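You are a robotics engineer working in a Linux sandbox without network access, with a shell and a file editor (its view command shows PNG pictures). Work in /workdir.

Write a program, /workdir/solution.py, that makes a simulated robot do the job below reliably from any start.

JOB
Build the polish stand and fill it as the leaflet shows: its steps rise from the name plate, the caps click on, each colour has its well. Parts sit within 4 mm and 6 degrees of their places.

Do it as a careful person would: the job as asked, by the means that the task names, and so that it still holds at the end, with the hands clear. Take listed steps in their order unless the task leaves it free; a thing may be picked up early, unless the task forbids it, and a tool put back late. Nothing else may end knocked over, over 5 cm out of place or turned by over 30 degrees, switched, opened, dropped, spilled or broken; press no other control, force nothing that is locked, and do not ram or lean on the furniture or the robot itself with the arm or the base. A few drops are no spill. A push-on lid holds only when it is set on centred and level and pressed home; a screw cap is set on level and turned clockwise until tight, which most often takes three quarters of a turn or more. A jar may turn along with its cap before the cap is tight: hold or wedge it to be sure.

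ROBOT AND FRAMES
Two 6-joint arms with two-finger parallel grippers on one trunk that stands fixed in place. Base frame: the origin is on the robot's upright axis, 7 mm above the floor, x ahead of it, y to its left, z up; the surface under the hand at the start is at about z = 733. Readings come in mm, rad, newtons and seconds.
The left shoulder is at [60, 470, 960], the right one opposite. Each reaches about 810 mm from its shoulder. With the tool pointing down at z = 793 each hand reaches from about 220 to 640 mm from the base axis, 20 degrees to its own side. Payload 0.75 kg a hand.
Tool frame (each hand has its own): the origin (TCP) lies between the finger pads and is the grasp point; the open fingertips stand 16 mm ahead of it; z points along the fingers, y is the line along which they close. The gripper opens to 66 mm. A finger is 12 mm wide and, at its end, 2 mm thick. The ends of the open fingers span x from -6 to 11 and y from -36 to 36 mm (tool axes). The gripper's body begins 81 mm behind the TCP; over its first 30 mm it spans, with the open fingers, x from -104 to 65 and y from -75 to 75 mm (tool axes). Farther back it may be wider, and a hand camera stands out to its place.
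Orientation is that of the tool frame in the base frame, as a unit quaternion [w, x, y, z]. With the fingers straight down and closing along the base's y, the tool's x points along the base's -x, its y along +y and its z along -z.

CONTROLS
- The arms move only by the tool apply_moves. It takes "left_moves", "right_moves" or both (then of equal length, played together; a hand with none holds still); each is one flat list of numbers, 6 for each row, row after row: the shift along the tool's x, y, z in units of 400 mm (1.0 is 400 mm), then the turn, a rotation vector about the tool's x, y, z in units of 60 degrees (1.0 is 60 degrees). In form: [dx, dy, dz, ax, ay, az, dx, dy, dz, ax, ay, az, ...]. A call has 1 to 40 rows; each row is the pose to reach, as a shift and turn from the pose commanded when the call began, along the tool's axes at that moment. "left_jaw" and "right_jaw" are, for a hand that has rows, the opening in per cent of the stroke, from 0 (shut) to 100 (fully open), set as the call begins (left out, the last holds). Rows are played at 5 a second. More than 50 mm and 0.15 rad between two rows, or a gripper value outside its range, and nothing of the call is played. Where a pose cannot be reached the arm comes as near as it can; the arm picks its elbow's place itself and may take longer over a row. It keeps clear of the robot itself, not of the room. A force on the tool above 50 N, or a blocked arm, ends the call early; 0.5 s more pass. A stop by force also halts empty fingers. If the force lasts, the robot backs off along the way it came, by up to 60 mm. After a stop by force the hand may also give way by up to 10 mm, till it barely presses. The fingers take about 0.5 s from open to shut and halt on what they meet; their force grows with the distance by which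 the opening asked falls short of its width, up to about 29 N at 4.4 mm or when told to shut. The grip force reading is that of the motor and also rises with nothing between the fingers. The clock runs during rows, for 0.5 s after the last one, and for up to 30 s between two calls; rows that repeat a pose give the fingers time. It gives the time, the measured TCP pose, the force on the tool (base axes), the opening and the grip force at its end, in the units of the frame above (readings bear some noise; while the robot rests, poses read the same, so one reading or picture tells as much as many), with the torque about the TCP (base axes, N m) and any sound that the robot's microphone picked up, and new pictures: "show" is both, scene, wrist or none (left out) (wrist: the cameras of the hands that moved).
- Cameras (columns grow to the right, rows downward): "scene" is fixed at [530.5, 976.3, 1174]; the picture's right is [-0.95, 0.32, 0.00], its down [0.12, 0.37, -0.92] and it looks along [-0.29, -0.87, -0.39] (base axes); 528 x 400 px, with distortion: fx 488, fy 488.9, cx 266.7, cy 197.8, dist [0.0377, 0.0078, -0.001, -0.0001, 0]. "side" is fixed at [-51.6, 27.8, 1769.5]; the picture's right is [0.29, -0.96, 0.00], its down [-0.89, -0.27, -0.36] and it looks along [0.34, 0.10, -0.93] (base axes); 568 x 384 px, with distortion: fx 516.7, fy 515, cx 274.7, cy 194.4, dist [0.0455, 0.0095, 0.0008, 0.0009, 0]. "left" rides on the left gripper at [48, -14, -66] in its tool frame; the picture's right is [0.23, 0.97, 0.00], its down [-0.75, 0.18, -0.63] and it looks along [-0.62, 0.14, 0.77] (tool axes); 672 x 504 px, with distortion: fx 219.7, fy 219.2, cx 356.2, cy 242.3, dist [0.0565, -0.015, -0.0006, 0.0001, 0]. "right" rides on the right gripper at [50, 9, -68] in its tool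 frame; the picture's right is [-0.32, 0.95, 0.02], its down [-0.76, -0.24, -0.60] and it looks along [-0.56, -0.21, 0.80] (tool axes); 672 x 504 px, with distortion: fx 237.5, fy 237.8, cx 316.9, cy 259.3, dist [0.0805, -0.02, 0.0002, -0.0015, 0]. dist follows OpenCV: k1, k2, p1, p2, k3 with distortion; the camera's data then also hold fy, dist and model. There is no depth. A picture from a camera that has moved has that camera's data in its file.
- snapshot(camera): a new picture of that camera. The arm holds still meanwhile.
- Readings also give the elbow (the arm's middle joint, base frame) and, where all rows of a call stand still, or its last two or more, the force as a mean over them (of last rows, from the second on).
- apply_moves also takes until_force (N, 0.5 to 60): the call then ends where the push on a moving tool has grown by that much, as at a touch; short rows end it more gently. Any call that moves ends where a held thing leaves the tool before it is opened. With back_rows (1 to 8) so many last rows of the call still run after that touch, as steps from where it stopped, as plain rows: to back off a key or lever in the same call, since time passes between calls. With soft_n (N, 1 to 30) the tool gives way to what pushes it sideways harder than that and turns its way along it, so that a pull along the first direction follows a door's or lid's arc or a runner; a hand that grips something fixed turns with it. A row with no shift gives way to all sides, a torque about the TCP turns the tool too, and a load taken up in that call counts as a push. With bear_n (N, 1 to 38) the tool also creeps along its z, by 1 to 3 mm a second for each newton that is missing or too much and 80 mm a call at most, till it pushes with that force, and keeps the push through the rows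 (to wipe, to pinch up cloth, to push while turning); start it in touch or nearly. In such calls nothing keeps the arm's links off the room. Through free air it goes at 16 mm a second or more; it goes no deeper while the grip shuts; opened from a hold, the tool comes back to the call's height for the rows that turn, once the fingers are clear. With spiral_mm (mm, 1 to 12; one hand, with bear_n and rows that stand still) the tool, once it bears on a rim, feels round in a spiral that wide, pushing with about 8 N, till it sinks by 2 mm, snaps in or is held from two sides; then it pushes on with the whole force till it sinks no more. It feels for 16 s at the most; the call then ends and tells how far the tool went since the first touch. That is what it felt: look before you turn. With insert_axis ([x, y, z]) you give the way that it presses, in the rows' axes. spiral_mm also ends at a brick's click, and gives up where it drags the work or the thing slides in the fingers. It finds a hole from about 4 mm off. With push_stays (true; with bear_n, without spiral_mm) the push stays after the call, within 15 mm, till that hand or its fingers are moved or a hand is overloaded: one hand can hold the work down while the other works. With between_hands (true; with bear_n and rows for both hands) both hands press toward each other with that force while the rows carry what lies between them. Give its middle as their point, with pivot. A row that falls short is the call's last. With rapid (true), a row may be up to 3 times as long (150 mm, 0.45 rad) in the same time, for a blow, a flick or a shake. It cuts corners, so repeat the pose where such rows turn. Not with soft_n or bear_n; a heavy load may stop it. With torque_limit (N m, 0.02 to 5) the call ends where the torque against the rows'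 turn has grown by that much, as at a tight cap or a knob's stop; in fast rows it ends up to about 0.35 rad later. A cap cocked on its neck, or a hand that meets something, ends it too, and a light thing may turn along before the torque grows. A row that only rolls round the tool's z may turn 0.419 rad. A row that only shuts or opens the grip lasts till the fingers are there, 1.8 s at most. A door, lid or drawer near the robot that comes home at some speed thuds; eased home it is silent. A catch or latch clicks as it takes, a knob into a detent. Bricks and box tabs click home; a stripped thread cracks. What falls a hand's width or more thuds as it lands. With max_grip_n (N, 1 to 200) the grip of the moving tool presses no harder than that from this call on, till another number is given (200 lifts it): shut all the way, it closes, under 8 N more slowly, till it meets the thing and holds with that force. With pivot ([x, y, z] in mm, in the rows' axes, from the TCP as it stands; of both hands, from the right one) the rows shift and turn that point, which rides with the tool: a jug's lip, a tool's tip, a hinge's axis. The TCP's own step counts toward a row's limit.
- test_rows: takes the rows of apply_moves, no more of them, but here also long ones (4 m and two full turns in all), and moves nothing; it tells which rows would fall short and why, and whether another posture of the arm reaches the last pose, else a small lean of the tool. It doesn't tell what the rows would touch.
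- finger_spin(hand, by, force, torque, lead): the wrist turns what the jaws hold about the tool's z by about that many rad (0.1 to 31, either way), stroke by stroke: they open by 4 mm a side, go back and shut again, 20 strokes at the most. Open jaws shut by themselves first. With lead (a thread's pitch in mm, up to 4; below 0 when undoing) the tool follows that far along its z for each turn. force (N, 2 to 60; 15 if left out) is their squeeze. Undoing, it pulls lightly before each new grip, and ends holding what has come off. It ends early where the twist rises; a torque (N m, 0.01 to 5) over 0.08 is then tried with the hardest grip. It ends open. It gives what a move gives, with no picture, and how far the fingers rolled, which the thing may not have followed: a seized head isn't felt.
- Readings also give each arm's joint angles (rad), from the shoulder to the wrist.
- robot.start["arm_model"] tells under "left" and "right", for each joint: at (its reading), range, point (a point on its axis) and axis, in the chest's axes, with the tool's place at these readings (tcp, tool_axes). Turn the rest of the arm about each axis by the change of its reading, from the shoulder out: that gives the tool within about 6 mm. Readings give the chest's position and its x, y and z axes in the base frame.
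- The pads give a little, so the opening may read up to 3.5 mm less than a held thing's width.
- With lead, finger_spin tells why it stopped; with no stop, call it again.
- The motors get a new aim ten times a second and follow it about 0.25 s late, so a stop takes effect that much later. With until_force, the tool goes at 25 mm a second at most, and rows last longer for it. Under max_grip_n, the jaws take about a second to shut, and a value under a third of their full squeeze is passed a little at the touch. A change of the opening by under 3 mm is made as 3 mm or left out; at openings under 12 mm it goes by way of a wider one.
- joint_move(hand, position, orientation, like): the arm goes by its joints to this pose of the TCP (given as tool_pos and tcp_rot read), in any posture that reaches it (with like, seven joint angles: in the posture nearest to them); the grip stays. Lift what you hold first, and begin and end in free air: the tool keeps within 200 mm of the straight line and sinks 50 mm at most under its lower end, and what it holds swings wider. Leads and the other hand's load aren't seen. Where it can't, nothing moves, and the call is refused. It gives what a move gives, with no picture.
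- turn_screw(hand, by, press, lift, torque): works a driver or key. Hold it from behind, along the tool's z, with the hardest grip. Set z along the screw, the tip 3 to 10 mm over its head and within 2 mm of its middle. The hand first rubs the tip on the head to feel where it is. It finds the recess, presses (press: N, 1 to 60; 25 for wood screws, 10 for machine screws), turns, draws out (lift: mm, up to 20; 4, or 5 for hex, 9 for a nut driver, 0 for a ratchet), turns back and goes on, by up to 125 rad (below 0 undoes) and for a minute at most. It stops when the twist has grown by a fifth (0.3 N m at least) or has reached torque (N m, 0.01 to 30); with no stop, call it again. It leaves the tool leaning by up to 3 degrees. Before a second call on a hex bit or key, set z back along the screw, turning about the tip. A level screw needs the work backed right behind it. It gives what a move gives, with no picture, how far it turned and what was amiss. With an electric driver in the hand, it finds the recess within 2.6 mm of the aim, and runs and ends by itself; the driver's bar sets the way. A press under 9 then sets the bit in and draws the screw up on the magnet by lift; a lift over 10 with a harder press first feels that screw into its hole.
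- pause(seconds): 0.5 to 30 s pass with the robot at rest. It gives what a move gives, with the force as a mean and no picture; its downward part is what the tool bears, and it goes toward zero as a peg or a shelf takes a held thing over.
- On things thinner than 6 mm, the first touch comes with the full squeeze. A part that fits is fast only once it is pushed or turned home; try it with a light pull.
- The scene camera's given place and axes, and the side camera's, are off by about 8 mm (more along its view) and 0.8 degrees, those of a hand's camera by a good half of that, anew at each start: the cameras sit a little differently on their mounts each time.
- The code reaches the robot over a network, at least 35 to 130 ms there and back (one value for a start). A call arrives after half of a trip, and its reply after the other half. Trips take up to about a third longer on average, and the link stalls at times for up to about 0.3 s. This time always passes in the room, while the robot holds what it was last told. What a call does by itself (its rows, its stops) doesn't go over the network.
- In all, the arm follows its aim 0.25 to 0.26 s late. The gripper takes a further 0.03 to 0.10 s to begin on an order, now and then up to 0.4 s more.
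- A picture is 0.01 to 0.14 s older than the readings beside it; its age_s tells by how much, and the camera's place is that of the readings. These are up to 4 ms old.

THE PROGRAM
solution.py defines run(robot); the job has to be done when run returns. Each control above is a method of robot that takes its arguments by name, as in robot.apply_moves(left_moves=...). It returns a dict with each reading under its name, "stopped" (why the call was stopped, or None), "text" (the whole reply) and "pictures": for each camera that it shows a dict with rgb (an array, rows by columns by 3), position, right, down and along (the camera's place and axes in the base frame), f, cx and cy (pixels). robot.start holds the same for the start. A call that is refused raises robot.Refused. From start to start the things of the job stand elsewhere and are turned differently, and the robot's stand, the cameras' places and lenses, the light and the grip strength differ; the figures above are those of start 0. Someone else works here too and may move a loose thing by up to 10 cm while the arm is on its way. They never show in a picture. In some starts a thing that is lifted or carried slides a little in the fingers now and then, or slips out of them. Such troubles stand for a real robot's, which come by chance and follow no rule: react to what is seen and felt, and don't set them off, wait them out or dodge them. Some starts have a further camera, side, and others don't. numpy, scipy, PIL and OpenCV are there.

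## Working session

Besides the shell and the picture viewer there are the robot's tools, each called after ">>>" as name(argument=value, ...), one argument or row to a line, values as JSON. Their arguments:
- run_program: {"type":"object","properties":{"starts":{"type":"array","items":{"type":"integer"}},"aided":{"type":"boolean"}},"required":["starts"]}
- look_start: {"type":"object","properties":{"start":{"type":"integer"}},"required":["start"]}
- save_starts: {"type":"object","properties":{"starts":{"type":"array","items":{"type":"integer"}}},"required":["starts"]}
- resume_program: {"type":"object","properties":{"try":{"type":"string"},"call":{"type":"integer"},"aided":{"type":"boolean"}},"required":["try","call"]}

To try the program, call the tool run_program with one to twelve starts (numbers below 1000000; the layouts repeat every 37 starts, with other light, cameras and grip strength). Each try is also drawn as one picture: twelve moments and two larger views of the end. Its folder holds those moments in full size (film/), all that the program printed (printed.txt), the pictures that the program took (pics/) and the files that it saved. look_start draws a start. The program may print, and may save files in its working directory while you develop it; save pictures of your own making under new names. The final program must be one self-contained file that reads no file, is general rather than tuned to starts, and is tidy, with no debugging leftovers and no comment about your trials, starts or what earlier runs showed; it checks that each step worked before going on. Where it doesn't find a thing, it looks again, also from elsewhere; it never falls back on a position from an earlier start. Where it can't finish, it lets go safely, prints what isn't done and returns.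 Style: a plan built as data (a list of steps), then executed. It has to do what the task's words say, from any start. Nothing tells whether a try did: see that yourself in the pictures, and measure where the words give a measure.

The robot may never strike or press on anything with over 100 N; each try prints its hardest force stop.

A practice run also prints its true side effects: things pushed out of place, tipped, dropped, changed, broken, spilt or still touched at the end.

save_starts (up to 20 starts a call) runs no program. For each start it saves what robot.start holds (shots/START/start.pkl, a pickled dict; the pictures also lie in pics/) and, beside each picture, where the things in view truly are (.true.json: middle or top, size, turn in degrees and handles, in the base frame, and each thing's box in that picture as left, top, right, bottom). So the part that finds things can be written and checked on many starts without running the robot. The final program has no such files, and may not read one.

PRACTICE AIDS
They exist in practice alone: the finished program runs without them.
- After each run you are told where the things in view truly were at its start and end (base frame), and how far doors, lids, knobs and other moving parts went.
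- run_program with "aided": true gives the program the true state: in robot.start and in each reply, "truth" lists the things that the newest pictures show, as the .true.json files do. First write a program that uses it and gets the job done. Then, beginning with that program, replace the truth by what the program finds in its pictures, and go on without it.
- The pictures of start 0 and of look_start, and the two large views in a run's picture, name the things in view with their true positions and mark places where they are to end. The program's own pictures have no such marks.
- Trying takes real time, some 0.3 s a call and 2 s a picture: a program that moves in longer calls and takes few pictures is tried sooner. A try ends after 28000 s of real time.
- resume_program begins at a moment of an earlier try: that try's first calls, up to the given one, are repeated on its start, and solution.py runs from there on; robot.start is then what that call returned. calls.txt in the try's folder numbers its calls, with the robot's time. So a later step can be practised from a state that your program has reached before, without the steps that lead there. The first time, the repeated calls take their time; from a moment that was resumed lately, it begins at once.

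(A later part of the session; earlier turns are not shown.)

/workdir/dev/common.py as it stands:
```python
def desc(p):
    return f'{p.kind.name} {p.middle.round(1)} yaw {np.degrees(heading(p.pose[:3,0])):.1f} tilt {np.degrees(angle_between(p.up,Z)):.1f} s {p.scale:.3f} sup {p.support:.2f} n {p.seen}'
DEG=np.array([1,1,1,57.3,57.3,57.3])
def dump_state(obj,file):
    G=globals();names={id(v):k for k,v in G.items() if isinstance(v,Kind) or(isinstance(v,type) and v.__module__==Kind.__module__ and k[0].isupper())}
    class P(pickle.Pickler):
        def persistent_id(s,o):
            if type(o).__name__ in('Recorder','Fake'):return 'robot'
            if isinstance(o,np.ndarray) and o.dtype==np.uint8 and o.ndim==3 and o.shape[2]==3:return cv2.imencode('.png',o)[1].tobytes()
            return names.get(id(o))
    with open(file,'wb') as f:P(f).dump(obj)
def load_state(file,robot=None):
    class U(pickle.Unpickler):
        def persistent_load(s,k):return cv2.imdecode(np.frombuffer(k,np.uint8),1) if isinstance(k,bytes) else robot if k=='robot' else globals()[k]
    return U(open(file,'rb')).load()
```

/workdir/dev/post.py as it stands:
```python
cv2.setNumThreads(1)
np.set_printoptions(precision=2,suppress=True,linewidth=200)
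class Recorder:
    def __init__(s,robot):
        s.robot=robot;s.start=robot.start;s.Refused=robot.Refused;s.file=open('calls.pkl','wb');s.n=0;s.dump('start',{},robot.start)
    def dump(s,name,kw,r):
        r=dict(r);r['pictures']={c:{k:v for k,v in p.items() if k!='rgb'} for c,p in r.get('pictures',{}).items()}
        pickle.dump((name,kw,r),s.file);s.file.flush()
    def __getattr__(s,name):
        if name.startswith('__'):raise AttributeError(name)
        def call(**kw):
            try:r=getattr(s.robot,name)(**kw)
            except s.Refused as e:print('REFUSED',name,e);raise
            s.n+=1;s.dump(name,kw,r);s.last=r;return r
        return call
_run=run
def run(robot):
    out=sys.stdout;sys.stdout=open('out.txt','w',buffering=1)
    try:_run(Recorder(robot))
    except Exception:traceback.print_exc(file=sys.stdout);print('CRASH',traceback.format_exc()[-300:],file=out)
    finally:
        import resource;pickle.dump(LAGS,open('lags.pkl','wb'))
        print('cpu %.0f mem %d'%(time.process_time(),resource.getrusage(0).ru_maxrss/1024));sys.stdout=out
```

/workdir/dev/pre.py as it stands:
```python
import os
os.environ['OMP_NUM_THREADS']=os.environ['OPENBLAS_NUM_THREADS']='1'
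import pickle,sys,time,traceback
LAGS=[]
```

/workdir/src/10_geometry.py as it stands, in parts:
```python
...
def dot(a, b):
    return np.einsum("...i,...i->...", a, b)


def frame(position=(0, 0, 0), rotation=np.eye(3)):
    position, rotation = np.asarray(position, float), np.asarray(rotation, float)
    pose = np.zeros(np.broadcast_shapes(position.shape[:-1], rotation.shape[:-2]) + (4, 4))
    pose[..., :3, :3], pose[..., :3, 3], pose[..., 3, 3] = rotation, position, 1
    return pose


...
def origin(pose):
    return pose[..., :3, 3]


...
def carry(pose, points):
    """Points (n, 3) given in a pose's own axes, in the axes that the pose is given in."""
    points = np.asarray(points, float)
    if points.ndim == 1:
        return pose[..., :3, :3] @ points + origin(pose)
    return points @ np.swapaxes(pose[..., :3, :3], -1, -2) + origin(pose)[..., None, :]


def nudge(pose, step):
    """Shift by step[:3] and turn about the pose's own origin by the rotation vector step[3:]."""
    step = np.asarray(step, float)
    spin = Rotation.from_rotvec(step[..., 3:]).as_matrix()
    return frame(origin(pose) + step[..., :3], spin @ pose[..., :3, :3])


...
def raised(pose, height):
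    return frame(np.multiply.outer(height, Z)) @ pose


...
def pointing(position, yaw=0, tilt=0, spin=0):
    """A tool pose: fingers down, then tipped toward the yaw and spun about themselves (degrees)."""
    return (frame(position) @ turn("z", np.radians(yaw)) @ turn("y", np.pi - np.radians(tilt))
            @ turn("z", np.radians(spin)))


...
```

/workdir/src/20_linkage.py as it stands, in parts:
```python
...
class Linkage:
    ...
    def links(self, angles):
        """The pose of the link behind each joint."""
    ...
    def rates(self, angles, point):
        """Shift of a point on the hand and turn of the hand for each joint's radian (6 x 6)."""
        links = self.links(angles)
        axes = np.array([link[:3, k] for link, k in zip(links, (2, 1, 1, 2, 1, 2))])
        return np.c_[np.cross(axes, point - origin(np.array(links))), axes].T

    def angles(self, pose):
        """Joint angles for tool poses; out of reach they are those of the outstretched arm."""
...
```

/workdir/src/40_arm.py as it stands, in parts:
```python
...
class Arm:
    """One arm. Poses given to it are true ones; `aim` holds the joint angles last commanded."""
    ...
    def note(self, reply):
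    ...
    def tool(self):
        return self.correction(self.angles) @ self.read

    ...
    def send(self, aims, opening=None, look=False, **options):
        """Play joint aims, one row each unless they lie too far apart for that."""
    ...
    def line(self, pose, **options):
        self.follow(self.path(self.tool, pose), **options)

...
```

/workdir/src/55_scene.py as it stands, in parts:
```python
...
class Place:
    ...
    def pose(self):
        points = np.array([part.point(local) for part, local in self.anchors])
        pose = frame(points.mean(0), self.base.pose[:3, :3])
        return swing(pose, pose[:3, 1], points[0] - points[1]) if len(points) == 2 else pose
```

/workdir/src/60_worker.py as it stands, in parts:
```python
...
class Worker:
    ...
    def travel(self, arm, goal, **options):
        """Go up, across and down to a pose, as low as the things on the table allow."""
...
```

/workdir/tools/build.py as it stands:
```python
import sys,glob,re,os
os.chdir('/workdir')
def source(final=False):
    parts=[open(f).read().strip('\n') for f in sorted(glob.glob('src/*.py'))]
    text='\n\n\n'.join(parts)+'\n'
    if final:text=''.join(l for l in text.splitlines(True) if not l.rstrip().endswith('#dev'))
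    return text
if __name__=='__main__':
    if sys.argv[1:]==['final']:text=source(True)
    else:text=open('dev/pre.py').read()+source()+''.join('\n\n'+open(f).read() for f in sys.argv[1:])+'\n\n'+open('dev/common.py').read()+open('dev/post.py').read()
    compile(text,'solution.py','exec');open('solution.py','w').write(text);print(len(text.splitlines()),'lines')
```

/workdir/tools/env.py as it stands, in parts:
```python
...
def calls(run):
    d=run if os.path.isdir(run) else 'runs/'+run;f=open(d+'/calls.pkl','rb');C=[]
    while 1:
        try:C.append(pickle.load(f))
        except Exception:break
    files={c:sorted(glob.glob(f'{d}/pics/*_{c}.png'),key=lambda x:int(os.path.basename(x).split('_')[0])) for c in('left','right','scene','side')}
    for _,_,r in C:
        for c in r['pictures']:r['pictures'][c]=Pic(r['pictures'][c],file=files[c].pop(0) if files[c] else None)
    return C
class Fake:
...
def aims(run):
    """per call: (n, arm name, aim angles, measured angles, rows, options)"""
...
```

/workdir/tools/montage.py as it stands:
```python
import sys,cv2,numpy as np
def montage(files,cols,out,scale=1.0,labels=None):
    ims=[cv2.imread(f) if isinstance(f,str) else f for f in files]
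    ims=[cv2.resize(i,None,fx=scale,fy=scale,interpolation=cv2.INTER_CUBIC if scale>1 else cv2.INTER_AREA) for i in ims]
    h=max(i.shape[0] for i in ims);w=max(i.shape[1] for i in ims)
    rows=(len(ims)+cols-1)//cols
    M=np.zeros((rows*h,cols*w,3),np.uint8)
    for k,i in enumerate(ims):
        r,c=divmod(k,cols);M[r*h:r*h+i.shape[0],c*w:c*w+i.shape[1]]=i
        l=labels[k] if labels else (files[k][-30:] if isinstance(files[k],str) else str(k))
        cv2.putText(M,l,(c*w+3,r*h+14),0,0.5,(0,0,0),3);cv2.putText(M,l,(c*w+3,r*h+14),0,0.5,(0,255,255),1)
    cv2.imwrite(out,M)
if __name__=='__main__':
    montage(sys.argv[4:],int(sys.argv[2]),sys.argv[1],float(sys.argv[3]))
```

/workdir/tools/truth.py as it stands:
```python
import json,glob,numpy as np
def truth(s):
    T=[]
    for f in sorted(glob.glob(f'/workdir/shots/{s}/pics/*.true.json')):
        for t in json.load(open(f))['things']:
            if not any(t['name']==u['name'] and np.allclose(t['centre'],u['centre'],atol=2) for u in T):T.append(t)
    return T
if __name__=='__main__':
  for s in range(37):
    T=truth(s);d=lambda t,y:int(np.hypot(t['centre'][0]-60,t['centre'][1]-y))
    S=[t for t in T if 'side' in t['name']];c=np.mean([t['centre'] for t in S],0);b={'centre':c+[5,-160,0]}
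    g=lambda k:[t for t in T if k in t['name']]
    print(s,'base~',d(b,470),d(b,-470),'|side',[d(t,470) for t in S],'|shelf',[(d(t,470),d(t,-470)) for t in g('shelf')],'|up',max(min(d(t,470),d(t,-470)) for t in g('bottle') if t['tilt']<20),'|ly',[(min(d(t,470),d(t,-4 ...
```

```bash
cd /workdir && grep -v "bamboo" runs/014_start3/out.txt | cut -c1-230; grep bamboo runs/014_start3/out.txt | head -4
```

```text
    refit cap [-0.92 -0.16  0.01  0.05  0.14 -0.13] 0.41 31
    refit cap [ 0.14  0.01  0.41  0.19  0.32 -1.25] 0.50 71
    closed 14.1 [-0.25 -0.04  0.17 -0.2   0.14 -0.14]
    load [-0.15  0.01  0.31  0.   -0.73  0.  ] 0.70 13
    refit shelf [ 0.58  0.85  0.08 -0.23 -0.05 -0.02] 0.80 161
    load [-0.43  0.13 -0.15 -0.01 -0.69 -0.01] 0.54 13
    refit shelf [-0.2  -0.1   0.13 -0.1  -0.04  0.04] 0.83 141
9 9 tool [-0.02  0.47  8.31  0.24  0.23  0.18] F [ 13.  -13.7  -2.1] open 14.1 []
10 3 tool [-0.15  0.42  2.39 -0.13  0.01  0.08] F [ 2.5 -2.4  4.2] open 14.1 []
      {'name': 'peg cap', 'size': [15.0, 15.0, 12.0]}
      {'name': 'peg cap', 'size': [15.0, 15.0, 12.0]}
    refit cap [-0.51 -0.35 -0.11  0.    0.01 -0.01] 0.55 33
      {'name': 'peg cap', 'size': [15.0, 15.0, 12.0]}
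      {'name': 'peg cap', 'size': [15.0, 15.0, 12.0]}
16 above tool [ 0.   -0.41  3.73 -0.09  0.22 -0.07] F [ 0.9 -0.3  4.6] open 0.0 []
17 bear 3 tool [ 0.62 -1.29  3.63 -0.3   0.11 -0.23] F [ 0.9 -1.7  6.6] open 0.0 []
18 bear 8 tool [ 0.38 -3.81  3.14 -0.64 -0.45 -0.41] F [ 2.3 -2.2 11.4] open 0.0 []
19 bear 13 tool [-0.07 -6.08  2.23 -0.9  -0.79 -0.46] F [ 0.3 -2.5 15. ] open 0.0 []
20 bear 18 tool [ 1.1  -6.55  2.14 -1.27 -1.25 -0.54] F [ 0.4 -1.6 19.8] open 0.0 ['heard: snap']
21 bear 24 tool [ 1.47 -7.28  1.63 -1.5  -1.57 -0.58] F [-2.8 -0.5 27.4] open 0.0 []
22 bear 30 tool [ 2.14 -8.47  1.45 -1.78 -2.26 -0.53] F [-3.   1.5 30.6] open 0.0 []
23 bear 37 tool [  4.65 -10.57   1.15  -2.49  -3.15  -0.78] F [-1.4 -2.3 38.7] open 0.0 []
      {'name': 'peg cap', 'size': [15.0, 15.0, 12.0]}
      {'name': 'peg cap', 'size': [15.0, 15.0, 12.0]}
      {'name': 'peg cap', 'size': [15.0, 15.0, 12.0]}
      {'name': 'peg cap', 'size': [15.0, 15.0, 12.0]}
29 shut tool [ 3.51  0.51  7.05 -0.4  -1.01  0.06] F [-2.9  3.3  9.8] open 0.0 []
30 pull 1 tool [-0.55  0.1   1.51 -0.01  0.2   0.12] F [ 1.8 -1.6 -7.2] open 0.0 []
      {'name': 'peg cap', 'size': [15.0, 15.0, 12.0]}
      {'name': 'peg cap', 'size': [15.0, 15.0, 12.0]}
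31 pull 2 tool [ 0.26 -1.43  1.7  -0.23 -0.12 -0.03] F [ 5.9 -6.6 -3.4] open 0.0 []
      {'name': 'peg cap', 'size': [15.0, 15.0, 12.0]}
      {'name': 'peg cap', 'size': [15.0, 15.0, 12.0]}
32 pull 4 tool [-0.64  0.34  4.02  0.13  0.2   0.04] F [ 2.9 -0.6 -7.7] open 0.0 []
      {'name': 'peg cap', 'size': [15.0, 15.0, 12.0]}
      {'name': 'peg cap', 'size': [15.0, 15.0, 12.0]}
33 pull 6 tool [ 0.78 -0.7   7.53 -0.11 -0.14  0.02] F [ 0.1 -1.3 -6.5] open 0.0 []
      {'name': 'peg cap', 'size': [15.0, 15.0, 12.0]}
      {'name': 'peg cap', 'size': [15.0, 15.0, 12.0]}
      {'name': 'peg cap', 'size': [15.0, 15.0, 12.0]}
      {'name': 'peg cap', 'size': [15.0, 15.0, 12.0]}
    refit cap [-0.18  0.42 -0.05  0.01  0.02 -0.39] 0.45 34
    refit cap [-0.01 -0.09  0.33 -0.02  0.14 -0.12] 0.49 78
    closed 14.4 [ 2.84 -0.44  0.04  0.13 -0.3  -0.12]
    load [-0.07  0.06  0.17 -0.01 -0.24  0.  ] 0.88 17
    refit shelf [ 5.28 -4.01  1.57 -0.09 -0.1  -0.18] 0.21 198
    load [ 0.15  0.06  0.08 -0.   -0.13  0.01] 0.52 19
    refit shelf [ 3.04 -1.39  1.86  0.07 -0.07  0.4 ] 0.10 167
44 9 tool [ 0.29 -0.19  8.12 -0.01  0.01  0.03] F [ 1.9 -2.5  3.4] open 14.1 []
45 3 tool [-0.08  0.07  3.61 -0.14 -0.09  0.01] F [ 1.2 -1.1  4.4] open 14.1 []
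      {'name': 'peg cap', 'size': [15.0, 15.0, 12.0]}
      {'name': 'peg cap', 'size': [15.0, 15.0, 12.0]}
    refit cap [-0.67  0.48  0.34  0.02 -0.01 -0.01] 0.57 37
      {'name': 'peg cap', 'size': [15.0, 15.0, 12.0]}
      {'name': 'peg cap', 'size': [15.0, 15.0, 12.0]}
51 above tool [ 0.04 -0.51  3.02 -0.1  -0.01  0.05] F [ 1.3 -1.2  5.2] open 0.0 []
52 bear 3 tool [-0.19 -0.43  0.01 -0.1  -0.12  0.04] F [0.3 1.2 7.1] open 0.0 []
53 bear 8 tool [ 1.46 -1.74  0.11 -0.46 -0.55  0.14] F [ 1.2 -1.  11.2] open 0.0 []
54 bear 13 tool [ 2.34 -2.66 -0.1  -0.82 -0.77  0.14] F [-0.9  1.5 16. ] open 0.0 []
55 bear 18 tool [ 2.45 -2.97 -0.2  -0.93 -0.89  0.13] F [ 0.2 -1.5 22.1] open 0.0 []
56 bear 24 tool [ 2.34 -3.73 -0.32 -1.06 -0.99  0.13] F [-1.7  2.9 28.8] open 0.0 []
57 bear 30 tool [ 2.55 -4.14 -0.43 -1.18 -1.1   0.13] F [-5.5  5.9 33.2] open 0.0 []
58 bear 37 tool [ 3.94 -5.42 -0.61 -1.55 -1.42  0.12] F [-5.   4.4 39.3] open 0.0 []
      {'name': 'peg cap', 'size': [15.0, 15.0, 12.0]}
      {'name': 'peg cap', 'size': [15.0, 15.0, 12.0]}
      {'name': 'peg cap', 'size': [15.0, 15.0, 12.0]}
      {'name': 'peg cap', 'size': [15.0, 15.0, 12.0]}
64 shut tool [ 2.27 -4.54  7.2  -0.95 -0.89  0.01] F [-0.3 -0.1 11.5] open 0.0 []
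65 pull 1 tool [-0.52  0.38  2.01  0.23  0.23  0.02] F [-0.1 -0.1 -8.3] open 0.0 []
      {'name': 'peg cap', 'size': [15.0, 15.0, 12.0]}
      {'name': 'peg cap', 'size': [15.0, 15.0, 12.0]}
66 pull 2 tool [-0.02 -0.01  2.41 -0.    0.01  0.01] F [ 10.5 -11.5  -4.4] open 0.0 []
      {'name': 'peg cap', 'size': [15.0, 15.0, 12.0]}
      {'name': 'peg cap', 'size': [15.0, 15.0, 12.0]}
67 pull 4 tool [-0.1   0.6   4.72  0.23  0.12  0.03] F [ 1.9 -2.5 -7.6] open 0.0 []
      {'name': 'peg cap', 'size': [15.0, 15.0, 12.0]}
      {'name': 'peg cap', 'size': [15.0, 15.0, 12.0]}
68 pull 6 tool [ 0.7  -0.31  6.42 -0.24 -0.22  0.02] F [ 11.9 -12.5  -4.6] open 0.0 []
      {'name': 'peg cap', 'size': [15.0, 15.0, 12.0]}
      {'name': 'peg cap', 'size': [15.0, 15.0, 12.0]}
      {'name': 'peg cap', 'size': [15.0, 15.0, 12.0]}
      {'name': 'peg cap', 'size': [15.0, 15.0, 12.0]}
cpu 2 mem 191
      {'name': 'bamboo shelf', 'size': [182.0, 42.0, 13.0]}
      {'name': 'bamboo shelf', 'size': [182.0, 42.0, 13.0]}
      {'name': 'bamboo shelf', 'size': [182.0, 42.0, 13.0]}
      {'name': 'bamboo shelf', 'size': [182.0, 42.0, 13.0]}
```

```bash
cd /workdir
./py - <<'E'
from env import *
C=calls('014_start3');print({k:v for k,v in C[20][2].items() if not k.startswith(('left','right','chest','pict','text'))});print(C[24][2]['truth'][-1])
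for run in ['013_start3','013_start0','013_start6','012_start2','011_start1','011_start5']:
  C=calls(run);R=aims(run)
  for name in('left','right'):
    L=Arm(Fake(C),name).linkage;rows=[];ok=True
    for i,n,aim,q,m,r in R:
        if n!=name:continue
        if C[i][0]=='joint_move':ok=True
        if r['stopped'] or 'bear_n' in C[i][1]:ok=False
        if not ok:continue
        J=L.rates(q,origin(L.tool(q)));tau=J.T@np.r_[np.array(r[n+'_force'])/1000,r[n+'_torque']]
        rows.append((aim-q,tau,q))
    d,tau,q=map(np.array,zip(*rows))
    lk=L.links(q);out=[]
    # gravity regressors: moment about each axis of unit masses along upper, fore, hand z, hand x
    ax=[lk[j][:,:3,k] for j,k in enumerate((2,1,1,2,1,2))]
    arms_=[(1,lk[1][:,:3,2]),(1,lk[1][:,:3,0]),(2,lk[2][:,:3,2]),(4,lk[4][:,:3,2]),(5,lk[5][:,:3,0])]
    for j in range(6):
        G=[dot(np.cross(v,-Z),ax[j]) for jj,v in arms_ if jj>=j and j>0]
        A=np.array([tau[:,j],np.ones(len(q))]+G).T;x=np.linalg.lstsq(A,d[:,j],rcond=1e-3)[0]
        out.append('K%.0f r%.3f'%(-1/x[0],np.degrees(np.std(A@x-d[:,j])))+(' g'+str(np.degrees(x[1:])) if j in(1,2,4) else ''))
    print(run,name,len(q),' | '.join(out))
E
```

```text
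{'stopped': None, 'time_s': 301.0, 'heard': 'snap', 'truth': [{'name': 'stepped side', 'centre': [426.0, -40.0, 813.0], 'size': [8.0, 132.0, 108.0], 'yaw': -88.0, 'tilt': 3, 'foot_top_z': [759.0, 867.0]}, {'name': 'stepped side', 'centre': [421.0, 113.0, 813.0], 'size': [8.0, 132.0, 108.0], 'yaw': -88.0, 'tilt': 3, 'foot_top_z': [759.0, 867.0]}, {'name': 'bamboo shelf', 'centre': [423.0, 36.0, 824.0], 'size': [182.0, 42.0, 13.0], 'yaw': -89.0, 'tilt': 0, 'foot_top_z': [817.0, 830.0]}, {'name': 'gel polish bottle', 'centre': [455.0, -178.0, 789.0], 'size': [28.0, 28.0, 67.0], 'yaw': 124.0, 'tilt': 0, 'foot_top_z': [755.0, 822.0]}, {'name': 'gel polish bottle', 'centre': [460.0, -138.0, 789.0], 'size': [28.0, 28.0, 67.0], 'yaw': -150.0, 'tilt': 0, 'foot_top_z': [755.0, 822.0]}, {'name': 'gel polish bottle', 'centre': [547.0, -102.0, 779.0], 'size': [28.0, 28.0, 67.0], 'yaw': 126.0, 'tilt': 0, 'foot_top_z': [746.0, 813.0]}, {'name': 'bamboo shelf', 'centre': [379.0, 36.0, 795.0], 'size': [182.0, 42.0, 13.0], 'yaw': -89.0, 'tilt': 0, 'foot_top_z': [788.0, 802.0]}, {'name': 'gel polish bottle', 'centre': [339.0, -303.0, 779.0], 'size': [28.0, 28.0, 67.0], 'yaw': -111.0, 'tilt': 0, 'foot_top_z': [746.0, 813.0]}, {'name': 'gel polish bottle', 'centre': [384.0, -91.0, 789.0], 'size': [28.0, 28.0, 67.0], 'yaw': 132.0, 'tilt': 0, 'foot_top_z': [755.0, 822.0]}, {'name': 'gel polish bottle', 'centre': [508.0, 112.0, 789.0], 'size': [28.0, 28.0, 67.0], 'yaw': -165.0, 'tilt': 0, 'foot_top_z': [755.0, 822.0]}, {'name': 'bamboo shelf', 'centre': [468.0, 35.0, 852.0], 'size': [182.0, 42.0, 13.0], 'yaw': -88.0, 'tilt': 0, 'foot_top_z': [845.0, 859.0]}, {'name': 'gel polish bottle', 'centre': [411.0, -247.0, 789.0], 'size': [28.0, 28.0, 67.0], 'yaw': -41.0, 'tilt': 0, 'foot_top_z': [755.0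, 822.0]}, {'name': 'gel polish bottle', 'centre': [446.0, -305.0, 779.0], 'size': [28.0, 28.0, 67.0], 'yaw': 11.0, 'tilt': 0, 'foot_top_z': [746.0, 813.0]}, {'name': 'gel polish bottle', 'centre': [347.0, -192.0, 789.0], 'size': [28.0, 28.0, 67.0], 'yaw': 71.0, 'tilt': 0, 'foot_top_z': [755.0, 822.0]}, {'name': 'peg cap', 'centre': [465.0, 111.0, 865.0], 'size': [15.0, 15.0, 12.0], 'yaw': 72.0, 'tilt': 3, 'foot_top_z': [859.0, 872.0]}, {'name': 'peg cap', 'centre': [393.0, 424.0, 752.0], 'size': [15.0, 15.0, 12.0], 'yaw': 12.0, 'tilt': 0, 'foot_top_z': [746.0, 758.0]}]}
{'name': 'peg cap', 'centre': [393.0, 424.0, 752.0], 'size': [15.0, 15.0, 12.0], 'yaw': 12.0, 'tilt': 0, 'foot_top_z': [746.0, 758.0]}
013_start3 left 110 K1041 r0.132 | K304 r0.473 g[ 0.38 -0.14 -0.   -1.23  0.11 -0.13] | K532 r0.313 g[-0.03 -0.36 -0.35  0.05] | K226 r0.181 | K1663 r0.301 g[-0.13 -0.   -0.08] | K49 r0.279
013_start3 right 63 K5755 r0.168 | K416 r0.717 g[ 0.43 -0.42  0.1  -1.22 -0.29 -0.02] | K727 r0.333 g[ 0.55 -1.13 -0.19 -0.09] | K302 r0.252 | K-9774 r0.266 g[ 0.03 -0.12  0.01] | K-298 r0.319
013_start0 left 43 K993 r0.175 | K356 r0.421 g[ 1.86 -0.24 -1.72 -1.01 -0.3  -0.06] | K581 r0.296 g[ 0.07 -0.61  0.07 -0.11] | K275 r0.195 | K2642 r0.284 g[ 0.02 -0.32  0.04] | K74 r0.303
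013_start0 right 22 K1638 r0.236 | K-438 r0.548 g[-1.03 -0.7  -0.66  1.08 -0.83  0.03] | K494 r0.342 g[ 0.49 -0.97  0.41  0.11] | K137 r0.280 | K-1338 r0.258 g[ 0.07 -0.64 -0.2 ] | K11 r0.419
013_start6 left 74 K10759 r0.141 | K250 r0.441 g[ 0.01 -0.2  -0.54 -0.23  0.07 -0.11] | K500 r0.261 g[ 0.25 -0.62 -0.2   0.02] | K376 r0.183 | K2041 r0.289 g[-0.15 -0.19 -0.04] | K92 r0.226
013_start6 right 22 K7249 r0.210 | K1029 r0.490 g[ 0.83 -0.54 -1.83  0.25 -0.52  0.01] | K848 r0.365 g[ 2.2  -2.75  0.42 -0.12] | K-3504 r0.163 | K3307 r0.302 g[ 0.02 -0.64 -0.03] | K37 r0.197
012_start2 left 40 K-13056 r0.176 | K412 r0.608 g[-0.43 -0.25 -0.52  0.18 -0.31 -0.09] | K447 r0.245 g[-0.12 -0.32 -0.02 -0.02] | K-1727 r0.224 | K-1399 r0.294 g[ 0.06 -0.34 -0.02] | K-53 r0.262
012_start2 right 40 K9365 r0.163 | K470 r0.740 g[-1.63 -0.12  0.85  0.24 -0.2   0.07] | K434 r0.427 g[ 0.77 -1.29 -0.07 -0.15] | K500 r0.144 | K-3911 r0.361 g[ 0.03 -0.3   0.03] | K12 r0.317
011_start1 left 22 K3177 r0.265 | K-180 r0.535 g[ 2.67 -0.72 -1.   -2.57 -0.77 -0.16] | K484 r0.294 g[ 0.58 -1.06  0.11 -0.06] | K396 r0.195 | K-2209 r0.262 g[ 0.04 -0.51  0.1 ] | K15 r0.272
011_start1 right 22 K1641 r0.252 | K-149 r0.558 g[ 3.51 -0.86 -1.75 -2.79 -0.93 -0.08] | K440 r0.363 g[ 0.19 -0.52  0.12  0.19] | K-640 r0.188 | K-697 r0.233 g[-0.09 -0.29 -0.15] | K149 r0.231
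011_start5 left 22 K1005 r0.264 | K-234 r0.527 g[ 2.5  -1.27 -2.17 -0.99 -0.94  0.03] | K576 r0.371 g[-0.04 -0.4   0.38 -0.07] | K202 r0.209 | K-7292 r0.296 g[-0.12 -0.72  0.11] | K-140 r0.320
011_start5 right 22 K1944 r0.306 | K493 r0.569 g[ 3.62 -0.45 -2.28 -2.31 -0.33  0.07] | K678 r0.401 g[ 0.98 -1.48 -0.03 -0.21] | K252 r0.214 | K5418 r0.292 g[ 0.05 -0.48  0.02] | K-77 r0.324
```

```bash
cd /workdir && ./py - <<'E'
from env import *
for run in ['013_start3']:
  C=calls(run);R=aims(run)
  for name in('left',):
    L=Arm(Fake(C),name).linkage;rows=[];ok=True;last=None
    for i,n,aim,q,m,r in R:
        if n!=name:continue
        if C[i][0]=='joint_move':ok=True
        if r['stopped'] or 'bear_n' in C[i][1]:ok=False
        J=L.rates(q,origin(L.tool(q)));tau=J.T@np.r_[np.array(r[n+'_force'])/1000,r[n+'_torque']]
        if 111<i<152 or 76<i<84:print(i,'dq',np.degrees(q-last).round(2),'lag',np.degrees(aim-q) if ok else '-','tau',tau)
        last=q
E
```

```text
77 dq [ 0.04  1.8   0.22  0.19 -1.76  0.21] lag [-0.11 -0.38 -0.11  0.09 -0.19  0.13] tau [ 0.44 -2.16 -1.55 -0.02 -0.15 -0.07]
78 dq [ 0.1   0.69 -0.08 -0.28 -0.28  0.69] lag [ 0.07 -0.59 -0.57  0.03 -0.48 -0.04] tau [-0.39  1.39  4.57  0.05  3.43  0.02]
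79 dq [-0.14  0.68  0.59  0.36 -1.36 -0.38] lag [ 0.02 -0.54 -0.11 -0.03 -0.29 -0.05] tau [-0.55 -2.04 -1.91 -0.31 -0.52 -0.01]
80 dq [ 0.    1.05  0.34 -0.13 -1.51 -0.15] lag [ 0.22 -0.09  0.2  -0.2  -0.91  0.51] tau [-0.12 -3.98 -0.15  0.02  1.82 -0.08]
81 dq [-0.   -0.07  0.04 -0.    0.02 -0.08] lag [ 0.   -1.22 -0.49  0.    0.03  0.08] tau [-0.17  1.92  2.57 -0.06  1.05 -0.03]
82 dq [ 0.03  0.   -0.01  0.12  0.02 -0.02] lag [-0.02 -1.22 -0.48 -0.12  0.01  0.1 ] tau [ 0.58 -1.03 -2.89 -0.01 -1.8  -0.04]
83 dq [ 0.03 -2.95 -1.62  0.06  4.56 -0.05] lag [-0.03 -2.11 -0.97 -0.06  0.38  0.05] tau [-0.23  2.79  0.3  -0.07 -1.22 -0.02]
112 dq [ -20.57   47.43  -10.77   -0.89  -36.43 -111.25] lag [ 0.06 -0.29 -0.08  0.08 -0.08  0.08] tau [ 0.25 -1.02  0.4  -0.03  0.59 -0.06]
113 dq [ 0.28  3.41  0.44 -0.09 -3.72  0.96] lag [ 0.04 -0.33  0.08  0.42 -0.33 -0.24] tau [ 0.01 -2.01 -1.19 -0.01  0.13  0.01]
114 dq [-0.06  0.98  0.22  0.16 -1.14  0.2 ] lag [-0.13 -0.42  0.06  0.16 -0.39  0.37] tau [ 0.01 -1.42 -0.44 -0.11  0.35 -0.06]
115 dq [ 0.01 -0.06  0.19 -0.02 -0.39  0.11] lag [-0.14 -0.36 -0.13  0.17  0.    0.27] tau [-0.16 -3.32 -1.18 -0.21  0.23 -0.06]
116 dq [ 0.04 -3.79 -0.35 -0.04  4.09  0.01] lag [-0.04 -1.74 -1.02  0.2   0.44 -0.27] tau [ 0.26  3.    1.1  -0.05 -0.53 -0.09]
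117 dq [-21.06   9.98 -40.15   0.72  30.75 202.12] lag [-0.02 -0.34 -0.13 -0.04 -0.1   0.18] tau [ 0.13 -2.14 -1.5  -0.08 -0.1  -0.02]
118 dq [ 0.15  0.99  1.61  0.05 -2.24  0.22] lag [ 0.16 -0.66  0.35  0.13 -0.63 -0.08] tau [-0.18 -1.65 -0.7  -0.22  0.34 -0.01]
119 dq [ 0.1  -0.01  1.02 -0.07 -1.36 -0.11] lag [ 0.03 -0.8  -0.05  0.   -0.19 -0.28] tau [-0.26 -1.47 -1.72  0.03 -0.62  0.06]
120 dq [-0.03  0.25  0.17  0.11 -0.21 -0.04] lag [-0.14 -0.44  0.08  0.1  -0.43 -0.24] tau [ 0.19 -1.6  -0.46 -0.03  0.43  0.02]
121 dq [-0.12  0.19  0.1  -0.   -0.29  0.04] lag [ 0.04 -0.47  0.27 -0.2  -0.59 -0.21] tau [-0.34 -2.12 -1.27 -0.02  0.1  -0.01]
122 dq [-0.05 -0.02  0.3  -0.07 -0.64 -0.28] lag [ 0.26 -0.28  0.25 -0.11 -0.4  -0.  ] tau [ 0.16 -4.81 -3.78  0.17 -0.84  0.03]
123 dq [ 0.01  0.02 -0.03  0.    0.02  0.01] lag [ 0.26 -0.29  0.29 -0.11 -0.42 -0.01] tau [-0.13 -5.29 -3.93  0.04 -0.72  0.03]
124 dq [-0.03 -0.1   0.25 -0.18 -0.7   0.39] lag [ 0.29 -0.02  0.31  0.24 -0.16  0.01] tau [ 0.03 -7.88 -6.77  0.09 -2.03 -0.01]
125 dq [-0.08 -0.13  0.25  0.15 -0.34 -0.47] lag [ 0.37  0.28  0.32  0.19 -0.25  0.08] tau [-0.6  -6.69 -3.98 -0.31 -0.35  0.02]
126 dq [-0.07 -0.22  0.41  0.09 -0.49  0.29] lag [ 0.43  0.68  0.17  0.04 -0.2   0.19] tau [-0.36 -6.51 -1.45 -0.17  1.69 -0.02]
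127 dq [ 0.02  0.23 -0.33 -0.22 -0.05 -0.08] lag [ 0.41  0.64  0.74  0.02 -0.58  0.03] tau [-0.61 -9.76 -5.71 -0.11 -0.17  0.03]
128 dq [-0.34  1.29 -2.45  0.31  2.16 -0.57] lag - tau [ 0.62 -8.6  -4.73  0.38  0.19 -0.01]
129 dq [ 0.01 -0.12  0.16  0.05 -0.21 -0.72] lag - tau [ 0.46 -4.28 -3.02  0.05 -0.5  -0.03]
130 dq [-0.03  0.05  0.17 -0.33 -0.83  0.16] lag - tau [ 0.12 -4.17 -5.08  0.12 -2.37  0.02]
131 dq [-0.1  -1.45 -3.1  -0.07  4.59 -0.46] lag - tau [ 0.05  3.2   0.97  0.22 -0.93  0.05]
132 dq [0. 0. 0. 0. 0. 0.] lag [ 0.   -1.3  -0.45 -0.    0.05  0.  ] tau [-0.09  0.71 -0.1  -0.02 -0.45  0.03]
133 dq [  22.55  -16.46   50.14   -0.71  -32.52 -140.99] lag [ 0.14 -0.11 -0.24  0.09 -0.03  0.04] tau [-0.4  -1.87 -1.62 -0.02 -0.14  0.08]
134 dq [ 0.07  3.66  0.48  0.02 -4.16  0.78] lag [ 0.01 -0.12 -0.11  0.28 -0.1  -0.31] tau [-0.36 -2.06 -1.76 -0.12 -0.2   0.01]
135 dq [-0.04  1.2  -0.43  0.1  -0.72 -0.2 ] lag [ 0.09 -0.2  -0.59 -0.33 -0.44  0.57] tau [ 0.15  0.28  2.7  -0.03  1.78 -0.06]
136 dq [ 0.05  0.    0.01 -0.37 -0.02  0.32] lag [ 0.03 -0.2  -0.59  0.04 -0.42  0.25] tau [-0.44 -0.03  2.68  0.05  1.89  0.08]
137 dq [ 0.02 -3.85 -0.91 -0.    5.06  0.05] lag [-0.02 -1.84 -0.49  0.24 -0.23 -0.37] tau [ 0.07  3.04  1.45 -0.04 -0.37 -0.07]
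138 dq [-29.     4.71 -19.58   0.96  14.54 180.1 ] lag [-0.09 -0.18 -0.16  0.01 -0.21 -0.13] tau [ 0.02 -1.85 -1.36  0.08 -0.02  0.05]
139 dq [-0.02  1.56  1.17 -0.24 -2.75 -0.39] lag [-0.07 -0.19 -0.19  0.   -0.19 -0.22] tau [-0.09 -1.28 -0.45  0.13  0.25  0.1 ]
140 dq [-0.05  0.82 -0.3   0.08 -0.6   0.05] lag [ 0.16 -0.22 -0.91 -0.29 -0.1   0.29] tau [-0.42  1.12  4.25  0.04  2.81  0.03]
141 dq [ 0.01  0.29  0.29 -0.01 -0.58  0.04] lag [ 0.19 -0.22 -0.18 -0.28  0.06  0.25] tau [-0.22 -1.58 -0.83 -0.1   0.04  0.01]
142 dq [ 0.07  0.39 -0.12 -0.1  -0.36  0.01] lag [ 0.12 -0.31 -0.85 -0.18  0.04  0.25] tau [ 0.21 -0.2   2.34  0.2   1.98  0.05]
143 dq [ 0.07  0.1   0.05 -0.19 -0.14  0.17] lag [-0.07 -0.11  0.12  0.09 -0.28  0.03] tau [ 0.01 -5.38 -3.18  0.13 -0.26  0.05]
144 dq [0. 0. 0. 0. 0. 0.] lag [-0.07 -0.11  0.12  0.09 -0.28  0.03] tau [ 0.01 -5.05 -2.95  0.17 -0.21  0.04]
145 dq [-0.15 -0.07  0.14  0.29 -0.32 -0.29] lag [-0.04  0.26  0.09  0.02 -0.37 -0.03] tau [ 0.19 -5.56 -2.43  0.02  0.32 -0.03]
146 dq [ 0.04  0.03 -0.01 -0.1  -0.1   0.1 ] lag [ 0.16  0.53  0.2  -0.18 -0.67  0.28] tau [-0.07 -6.95 -3.56 -0.05  0.37 -0.02]
147 dq [-0.01 -0.01  0.07  0.   -0.22 -0.  ] lag [ 0.11  0.86  0.23 -0.12 -0.86  0.28] tau [-0.21 -9.14 -4.48 -0.02  0.59  0.03]
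148 dq [-0.02 -0.06  0.13  0.   -0.24 -0.13] lag [ 0.15  1.23  0.18 -0.16 -1.03  0.42] tau [-0.29 -8.87 -1.38  0.06  2.57  0.03]
149 dq [-0.06  0.69 -1.41  0.    1.7   0.48] lag - tau [ 0.43 -5.4  -0.21  0.11  2.11 -0.11]
150 dq [-0.   -0.03  0.    0.    0.01 -0.58] lag - tau [ 0.33 -1.12  0.88  0.3   1.12  0.04]
151 dq [-0.18 -0.04  0.08  0.   -0.37 -0.06] lag - tau [-0.08  1.16  2.64  0.21  1.68  0.11]
```

```bash
cd /workdir && ./py - <<'E'
from env import *
C=calls('014_start3');last=None
for i,(f,kw,r) in enumerate(C):
    T=[(t['name'][-4:],t['centre'],t['yaw'],t['tilt']) for t in r['truth'] if 'side' in t['name'] or ('cap' in t['name'] and t['centre'][2]>790)]
    if T!=last:print(i,kw.get('bear_n',''),'pic' if r['pictures'] else '',str(T).replace('.0',''),r['left_tool_pos'])
    last=T
E
```

```text
0  pic [('side', [425, -38, 813], -88, 0), ('side', [420, 115, 813], -88, 0)] [329.6, 465.3, 1061.8]
7  pic [('side', [425, -38, 813], -88, 0), ('side', [420, 115, 813], -88, 0), (' cap', [464, 115, 897], 71, 1)] [456.3, 115.7, 908.6]
8  pic [('side', [425, -38, 813], -88, 0), ('side', [420, 115, 813], -88, 0), (' cap', [464, 116, 876], 71, 0)] [456.9, 117.5, 888.2]
9   [('side', [425, -38, 813], -88, 0), ('side', [420, 115, 813], -88, 0), (' cap', [465, 117, 873], 71, 0)] [457.0, 118.5, 884.6]
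10   [('side', [425, -38, 813], -88, 0), ('side', [420, 115, 813], -88, 0), (' cap', [465, 117, 867], 71, 1)] [456.9, 118.5, 878.7]
11   [('side', [425, -38, 813], -88, 0), ('side', [420, 115, 813], -88, 0), (' cap', [464, 117, 867], 71, 0)] [456.5, 118.7, 878.5]
17 3  [('side', [425, -38, 813], -88, 0), ('side', [420, 115, 813], -88, 0), (' cap', [465, 116, 867], 72, 1)] [455.6, 116.2, 888.7]
18 8  [('side', [425, -39, 813], -88, 1), ('side', [421, 114, 813], -88, 2), (' cap', [465, 113, 867], 72, 4)] [455.4, 113.7, 888.2]
19 13  [('side', [426, -40, 813], -88, 2), ('side', [421, 113, 813], -88, 3), (' cap', [465, 111, 866], 72, 7)] [455.0, 111.5, 887.3]
20 18  [('side', [426, -40, 813], -88, 3), ('side', [421, 113, 813], -88, 3), (' cap', [465, 111, 865], 72, 3)] [456.2, 111.1, 887.2]
21 24  [('side', [426, -41, 813], -88, 3), ('side', [421, 112, 813], -88, 4), (' cap', [466, 110, 865], 72, 3)] [456.6, 110.4, 886.7]
22 30  [('side', [426, -41, 813], -88, 4), ('side', [422, 112, 813], -88, 4), (' cap', [466, 109, 865], 73, 4)] [457.3, 109.3, 886.5]
23 37  [('side', [427, -42, 813], -89, 5), ('side', [424, 110, 813], -89, 5), (' cap', [469, 107, 865], 73, 5)] [459.9, 107.3, 886.2]
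24  pic [('side', [427, -43, 813], -89, 5), ('side', [424, 110, 813], -89, 5), (' cap', [469, 107, 865], 73, 5)] [460.2, 107.1, 886.2]
25   [('side', [427, -37, 813], -89, 2), ('side', [424, 116, 813], -89, 2), (' cap', [468, 119, 865], 73, 2)] [454.1, 124.8, 885.9]
27  pic [('side', [427, -42, 813], -89, 2), ('side', [426, 111, 813], -89, 3), (' cap', [470, 108, 865], 73, 3)] [455.4, 126.5, 886.6]
28   [('side', [428, -46, 813], -91, 3), ('side', [430, 107, 813], -91, 3), (' cap', [474, 104, 865], 71, 3)] [460.0, 121.9, 886.0]
29   [('side', [428, -41, 813], -91, 2), ('side', [430, 112, 813], -91, 3), (' cap', [474, 114, 865], 71, 3)] [460.0, 119.3, 885.5]
30  pic [('side', [428, -43, 813], -91, 0), ('side', [430, 110, 813], -91, 0), (' cap', [474, 109, 865], 71, 0)] [459.4, 119.4, 887.0]
35   [('side', [428, -49, 813], -92, 3), ('side', [433, 104, 813], -92, 3), (' cap', [477, 99, 867], 68, 3)] [463.5, 123.0, 884.1]
36  pic [('side', [428, -47, 813], -92, 0), ('side', [433, 107, 813], -92, 0), (' cap', [477, 105, 867], 75, 0)] [458.9, 119.0, 925.8]
42  pic [('side', [428, -47, 813], -92, 0), ('side', [433, 107, 813], -92, 0), (' cap', [477, 105, 867], 75, 0), (' cap', [376, 113, 840], 167, 0)] [368.4, 112.8, 852.9]
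43  pic [('side', [428, -47, 813], -92, 0), ('side', [433, 107, 813], -92, 0), (' cap', [477, 105, 867], 75, 0), (' cap', [377, 113, 822], 167, 1)] [369.1, 113.2, 835.0]
44   [('side', [428, -47, 813], -92, 0), ('side', [433, 107, 813], -92, 0), (' cap', [477, 105, 867], 75, 0), (' cap', [377, 114, 815], 167, 0)] [369.5, 113.8, 828.2]
45   [('side', [428, -47, 813], -92, 0), ('side', [433, 107, 813], -92, 0), (' cap', [477, 105, 867], 75, 0), (' cap', [377, 114, 810], 167, 1)] [369.2, 114.1, 823.7]
46   [('side', [428, -47, 813], -92, 0), ('side', [433, 107, 813], -92, 0), (' cap', [477, 105, 867], 75, 0), (' cap', [376, 115, 810], 167, 0)] [369.0, 114.4, 823.7]
47  pic [('side', [428, -47, 813], -92, 0), ('side', [433, 107, 813], -92, 0), (' cap', [477, 105, 867], 75, 0), (' cap', [376, 115, 808], 167, 0)] [368.8, 114.7, 823.6]
52 3  [('side', [428, -47, 813], -92, 0), ('side', [433, 107, 813], -92, 0), (' cap', [477, 105, 867], 75, 0), (' cap', [377, 114, 808], 167, 0)] [371.3, 114.0, 831.1]
53 8  [('side', [428, -47, 813], -92, 0), ('side', [433, 106, 813], -92, 0), (' cap', [477, 105, 867], 75, 0), (' cap', [378, 113, 808], 167, 0)] [373.0, 112.7, 831.2]
54 13  [('side', [428, -47, 813], -92, 0), ('side', [433, 106, 813], -92, 0), (' cap', [477, 105, 867], 75, 0), (' cap', [379, 112, 807], 167, 0)] [373.9, 111.8, 831.0]
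55 18  [('side', [428, -47, 813], -92, 0), ('side', [433, 106, 813], -92, 0), (' cap', [477, 104, 867], 75, 0), (' cap', [379, 111, 807], 167, 0)] [374.0, 111.5, 830.9]
56 24  [('side', [428, -48, 813], -92, 1), ('side', [433, 106, 813], -92, 1), (' cap', [477, 103, 867], 75, 1), (' cap', [379, 111, 807], 167, 0)] [373.9, 110.8, 830.8]
57 30  [('side', [428, -48, 813], -92, 2), ('side', [434, 105, 813], -92, 1), (' cap', [478, 102, 867], 75, 1), (' cap', [379, 111, 807], 167, 0)] [374.1, 110.4, 830.7]
58 37  [('side', [429, -50, 813], -92, 2), ('side', [435, 103, 813], -92, 2), (' cap', [479, 100, 867], 75, 2), (' cap', [381, 109, 807], 168, 0)] [375.6, 109.1, 830.5]
59  pic [('side', [429, -50, 813], -92, 2), ('side', [435, 103, 813], -92, 2), (' cap', [479, 100, 867], 75, 2), (' cap', [381, 109, 807], 168, 1)] [375.7, 108.9, 830.5]
60   [('side', [430, -49, 813], -92, 0), ('side', [435, 104, 813], -92, 0), (' cap', [479, 103, 867], 75, 0), (' cap', [376, 115, 808], 167, 0)] [370.0, 115.8, 831.3]
61   [('side', [430, -49, 813], -92, 0), ('side', [435, 104, 813], -92, 0), (' cap', [479, 103, 867], 75, 0), (' cap', [376, 115, 808], 168, 0)] [370.0, 115.8, 831.3]
62  pic [('side', [430, -49, 813], -92, 0), ('side', [435, 104, 813], -92, 0), (' cap', [479, 103, 867], 75, 0), (' cap', [375, 103, 808], 169, 0)] [370.1, 115.9, 831.4]
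63   [('side', [430, -49, 813], -92, 0), ('side', [435, 104, 813], -92, 0), (' cap', [479, 102, 867], 75, 0), (' cap', [377, 100, 807], 169, 0)] [372.4, 112.2, 830.7]
64   [('side', [430, -49, 813], -92, 0), ('side', [435, 105, 813], -92, 0), (' cap', [479, 103, 867], 74, 0), (' cap', [376, 105, 807], 168, 0)] [371.1, 110.2, 830.8]
65  pic [('side', [430, -49, 813], -92, 0), ('side', [435, 104, 813], -92, 0), (' cap', [479, 103, 867], 74, 0), (' cap', [376, 105, 808], 168, 0)] [370.6, 110.6, 832.8]
70   [('side', [430, -49, 813], -92, 0), ('side', [435, 104, 813], -92, 0), (' cap', [479, 103, 867], 74, 0), (' cap', [377, 93, 808], 170, 0)] [371.4, 109.9, 830.9]
71  pic [('side', [430, -49, 813], -92, 0), ('side', [435, 104, 813], -92, 0), (' cap', [479, 103, 867], 74, 0), (' cap', [376, 94, 808], 170, 0)] [370.9, 110.7, 871.4]
```

```bash
cd /workdir
cat > exp/e_stiff.py <<'E'
def run(robot):
    w=load_state('/workdir/runs/013_start3/state_110.pkl',robot);S=w.scene;b=S.base
    for a in w.arms:a.note(robot.start)
    rng=np.random.default_rng(0);D=[]
    for a,x,y,yaw,tilt in((w.arms[0],310,240,-44,0),(w.arms[0],290,-20,-65,35),(w.arms[1],290,0,64,0),(w.arms[1],290,-20,-26,30)):
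        T=pointing((x,y,S.mat.pose[2,3]),yaw,tilt)@frame((-4,0,-16))
        w.travel(a,raised(T,20),opening=0);a.line(raised(T,0),pace=4);P=a.linkage.tool(a.aim)
        try:
            for z in(-5,-10,-15,-20,-22,-22,-22,-22,-22,-22,-22,-22,-10):
                k=1 if y<200 else .6
                a.send([a.linkage.angles(nudge(P,np.r_[rng.uniform(-5,5,2)*(z==-22),z*k,0,0,0]))]*2)
                D.append((a.name,y,tilt,a.aim,a.linkage.angles(a.read),a.force,robot.last[a.name+'_torque'],a.linkage.rates(a.angles,carry(a.read,(4,0,16)))))
                print(z,origin(a.read),a.force,np.degrees(a.aim-a.linkage.angles(a.read)))
        except Trouble as e:print(e)
        a.line(raised(T,60),pace=10)
    pickle.dump(D,open('d.pkl','wb'))
E
python tools/build.py exp/e_stiff.py
```

```text
1473 lines
```

>>> resume_program(
  try="013_start3",
  call=110,
)

```text
start 3: the program ran to its end; ended at 324 s after 36 calls; force stops 4, the hardest at 58 N; side effects: none; picture: runs/015_start3/film.png
truly, at the start (base frame, mm): stepped side middle [418.0, 223.0, 810.0], turned 92.0 degrees; stepped side middle [419.0, 177.0, 810.0], turned 92.0 degrees; bamboo shelf middle [298.0, 240.0, 762.0], turned 84.0 degrees; gel polish bottle middle [455.0, -178.0, 789.0], turned 124.0 degrees; gel polish bottle middle [460.0, -138.0, 789.0], turned -150.0 degrees; gel polish bottle middle [547.0, -102.0, 779.0], turned 126.0 degrees; bamboo shelf middle [295.0, 36.0, 762.0], turned 91.0 degrees; gel polish bottle middle [339.0, -303.0, 779.0], turned -111.0 degrees; gel polish bottle middle [384.0, -91.0, 789.0], turned 132.0 degrees; gel polish bottle middle [508.0, 112.0, 789.0], turned -165.0 degrees; bamboo shelf middle [296.0, -177.0, 762.0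], turned 92.0 degrees; gel polish bottle middle [411.0, -247.0, 789.0], turned -41.0 degrees; gel polish bottle middle [446.0, -305.0, 779.0], turned 11.0 degrees; gel polish bottle middle [347.0, -192.0, 789.0], turned 71.0 degrees; peg cap middle [529.0, 347.0, 752.0], turned -105.0 degrees; peg cap middle [393.0, 424.0, 752.0], turned 12.0 degrees
truly, at the end (base frame, mm): stepped side middle [426.0, -38.0, 813.0], turned -88.0 degrees; stepped side middle [421.0, 115.0, 813.0], turned -88.0 degrees; bamboo shelf middle [423.0, 39.0, 823.0], turned -89.0 degrees; gel polish bottle middle [456.0, -177.0, 789.0], turned 124.0 degrees; gel polish bottle middle [460.0, -137.0, 789.0], turned -150.0 degrees; gel polish bottle middle [547.0, -102.0, 779.0], turned 126.0 degrees; bamboo shelf middle [380.0, 38.0, 795.0], turned -88.0 degrees; gel polish bottle middle [339.0, -303.0, 779.0], turned -111.0 degrees; gel polish bottle middle [384.0, -91.0, 789.0], turned 132.0 degrees; gel polish bottle middle [508.0, 113.0, 789.0], turned -165.0 degrees; bamboo shelf middle [468.0, 41.0, 852.0], turned -88.0 degrees; gel polish bottle middle [412.0, -247.0, 789.0], turned -41.0 degrees; gel polish bottle middle [446.0, -305.0, 779.0], turned 11.0 degrees; gel polish bottle middle [347.0, -192.0, 789.0], turned 71.0 degrees; peg cap middle [529.0, 347.0, 752.0], turned -105.0 degrees; peg cap middle [393.0, 424.0, 752.0], turned 12.0 degrees
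```

```bash
cd /workdir && cat runs/015_start3/out.txt | cut -c1-200
```

```text
-5 [313.9 235.4 772.1] [-0.8  1.3 19.5] [ 0.1   0.35  0.2   0.1  -0.98 -0.04]
-10 [314.  235.4 772.1] [-3.8  4.5 29.2] [ 0.09  0.83  0.23  0.08 -1.49 -0.02]
-15 [314.1 235.4 772. ] [-5.2  5.7 39.2] [ 0.06  1.41  0.06  0.13 -1.64 -0.1 ]
-20 [314.2 235.4 771.9] [-6.6  7.5 45.7] [ 0.11  1.87  0.11 -0.08 -2.18  0.14]
the left arm was stopped: stopped in row 2 (left hand): the force on the tool passed its limit at 58 N (the readings are from after the stop); the commanded pose is now the measured one
-5 [288.   -8.7 776. ] [-12.5  22.9  28.5] [ 0.05  1.55 -0.55  1.79 -0.57 -1.84]
-10 [288.1  -8.8 775.9] [-14.9  29.1  35.4] [ 0.04  2.23 -0.6   1.53 -0.57 -1.59]
the left arm was stopped: stopped in row 2 (left hand): the force on the tool passed its limit at 50 N (the readings are from after the stop); the commanded pose is now the measured one
-5 [291.2   2.6 772.3] [-1.  -1.8 15.2] [-0.07  0.08  0.22 -0.52 -1.11  0.49]
-10 [291.3   2.6 772.3] [-2.8 -6.7 21.8] [-0.08  0.67  0.14 -0.45 -1.52  0.44]
-15 [291.4   2.8 772.2] [ -5.3 -11.4  29.5] [-0.08  1.16  0.23 -0.44 -2.1   0.42]
-20 [291.5   2.9 772.2] [ -8.9 -18.4  34.9] [-0.07  1.78  0.07 -0.48 -2.4   0.45]
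-22 [291.6   3.  772.1] [ -8.6 -15.4  39.8] [-0.23  1.87  0.31 -0.47 -2.73  0.28]
the right arm was stopped: stopped in row 2 (right hand): the force on the tool passed its limit at 52 N (the readings are from after the stop); the commanded pose is now the measured one
-5 [285.2 -21.5 773.1] [-3.7 -4.  17.7] [-0.03  0.48 -0.08 -0.22 -1.29  0.74]
-10 [285.3 -21.4 773.1] [-7.8 -8.9 24.8] [-0.11  1.03 -0.14 -0.1  -1.76  0.96]
-15 [285.3 -21.3 773. ] [-10.9 -14.7  31. ] [-0.15  1.65 -0.33 -0.07 -2.07  1.09]
-20 [285.4 -21.2 773. ] [-11.4 -22.8  38.5] [-0.19  2.2  -0.38 -0.07 -2.57  1.26]
the right arm was stopped: stopped in row 2 (right hand): the force on the tool passed its limit at 50 N (the readings are from after the stop); the commanded pose is now the measured one
cpu 1 mem 174
```

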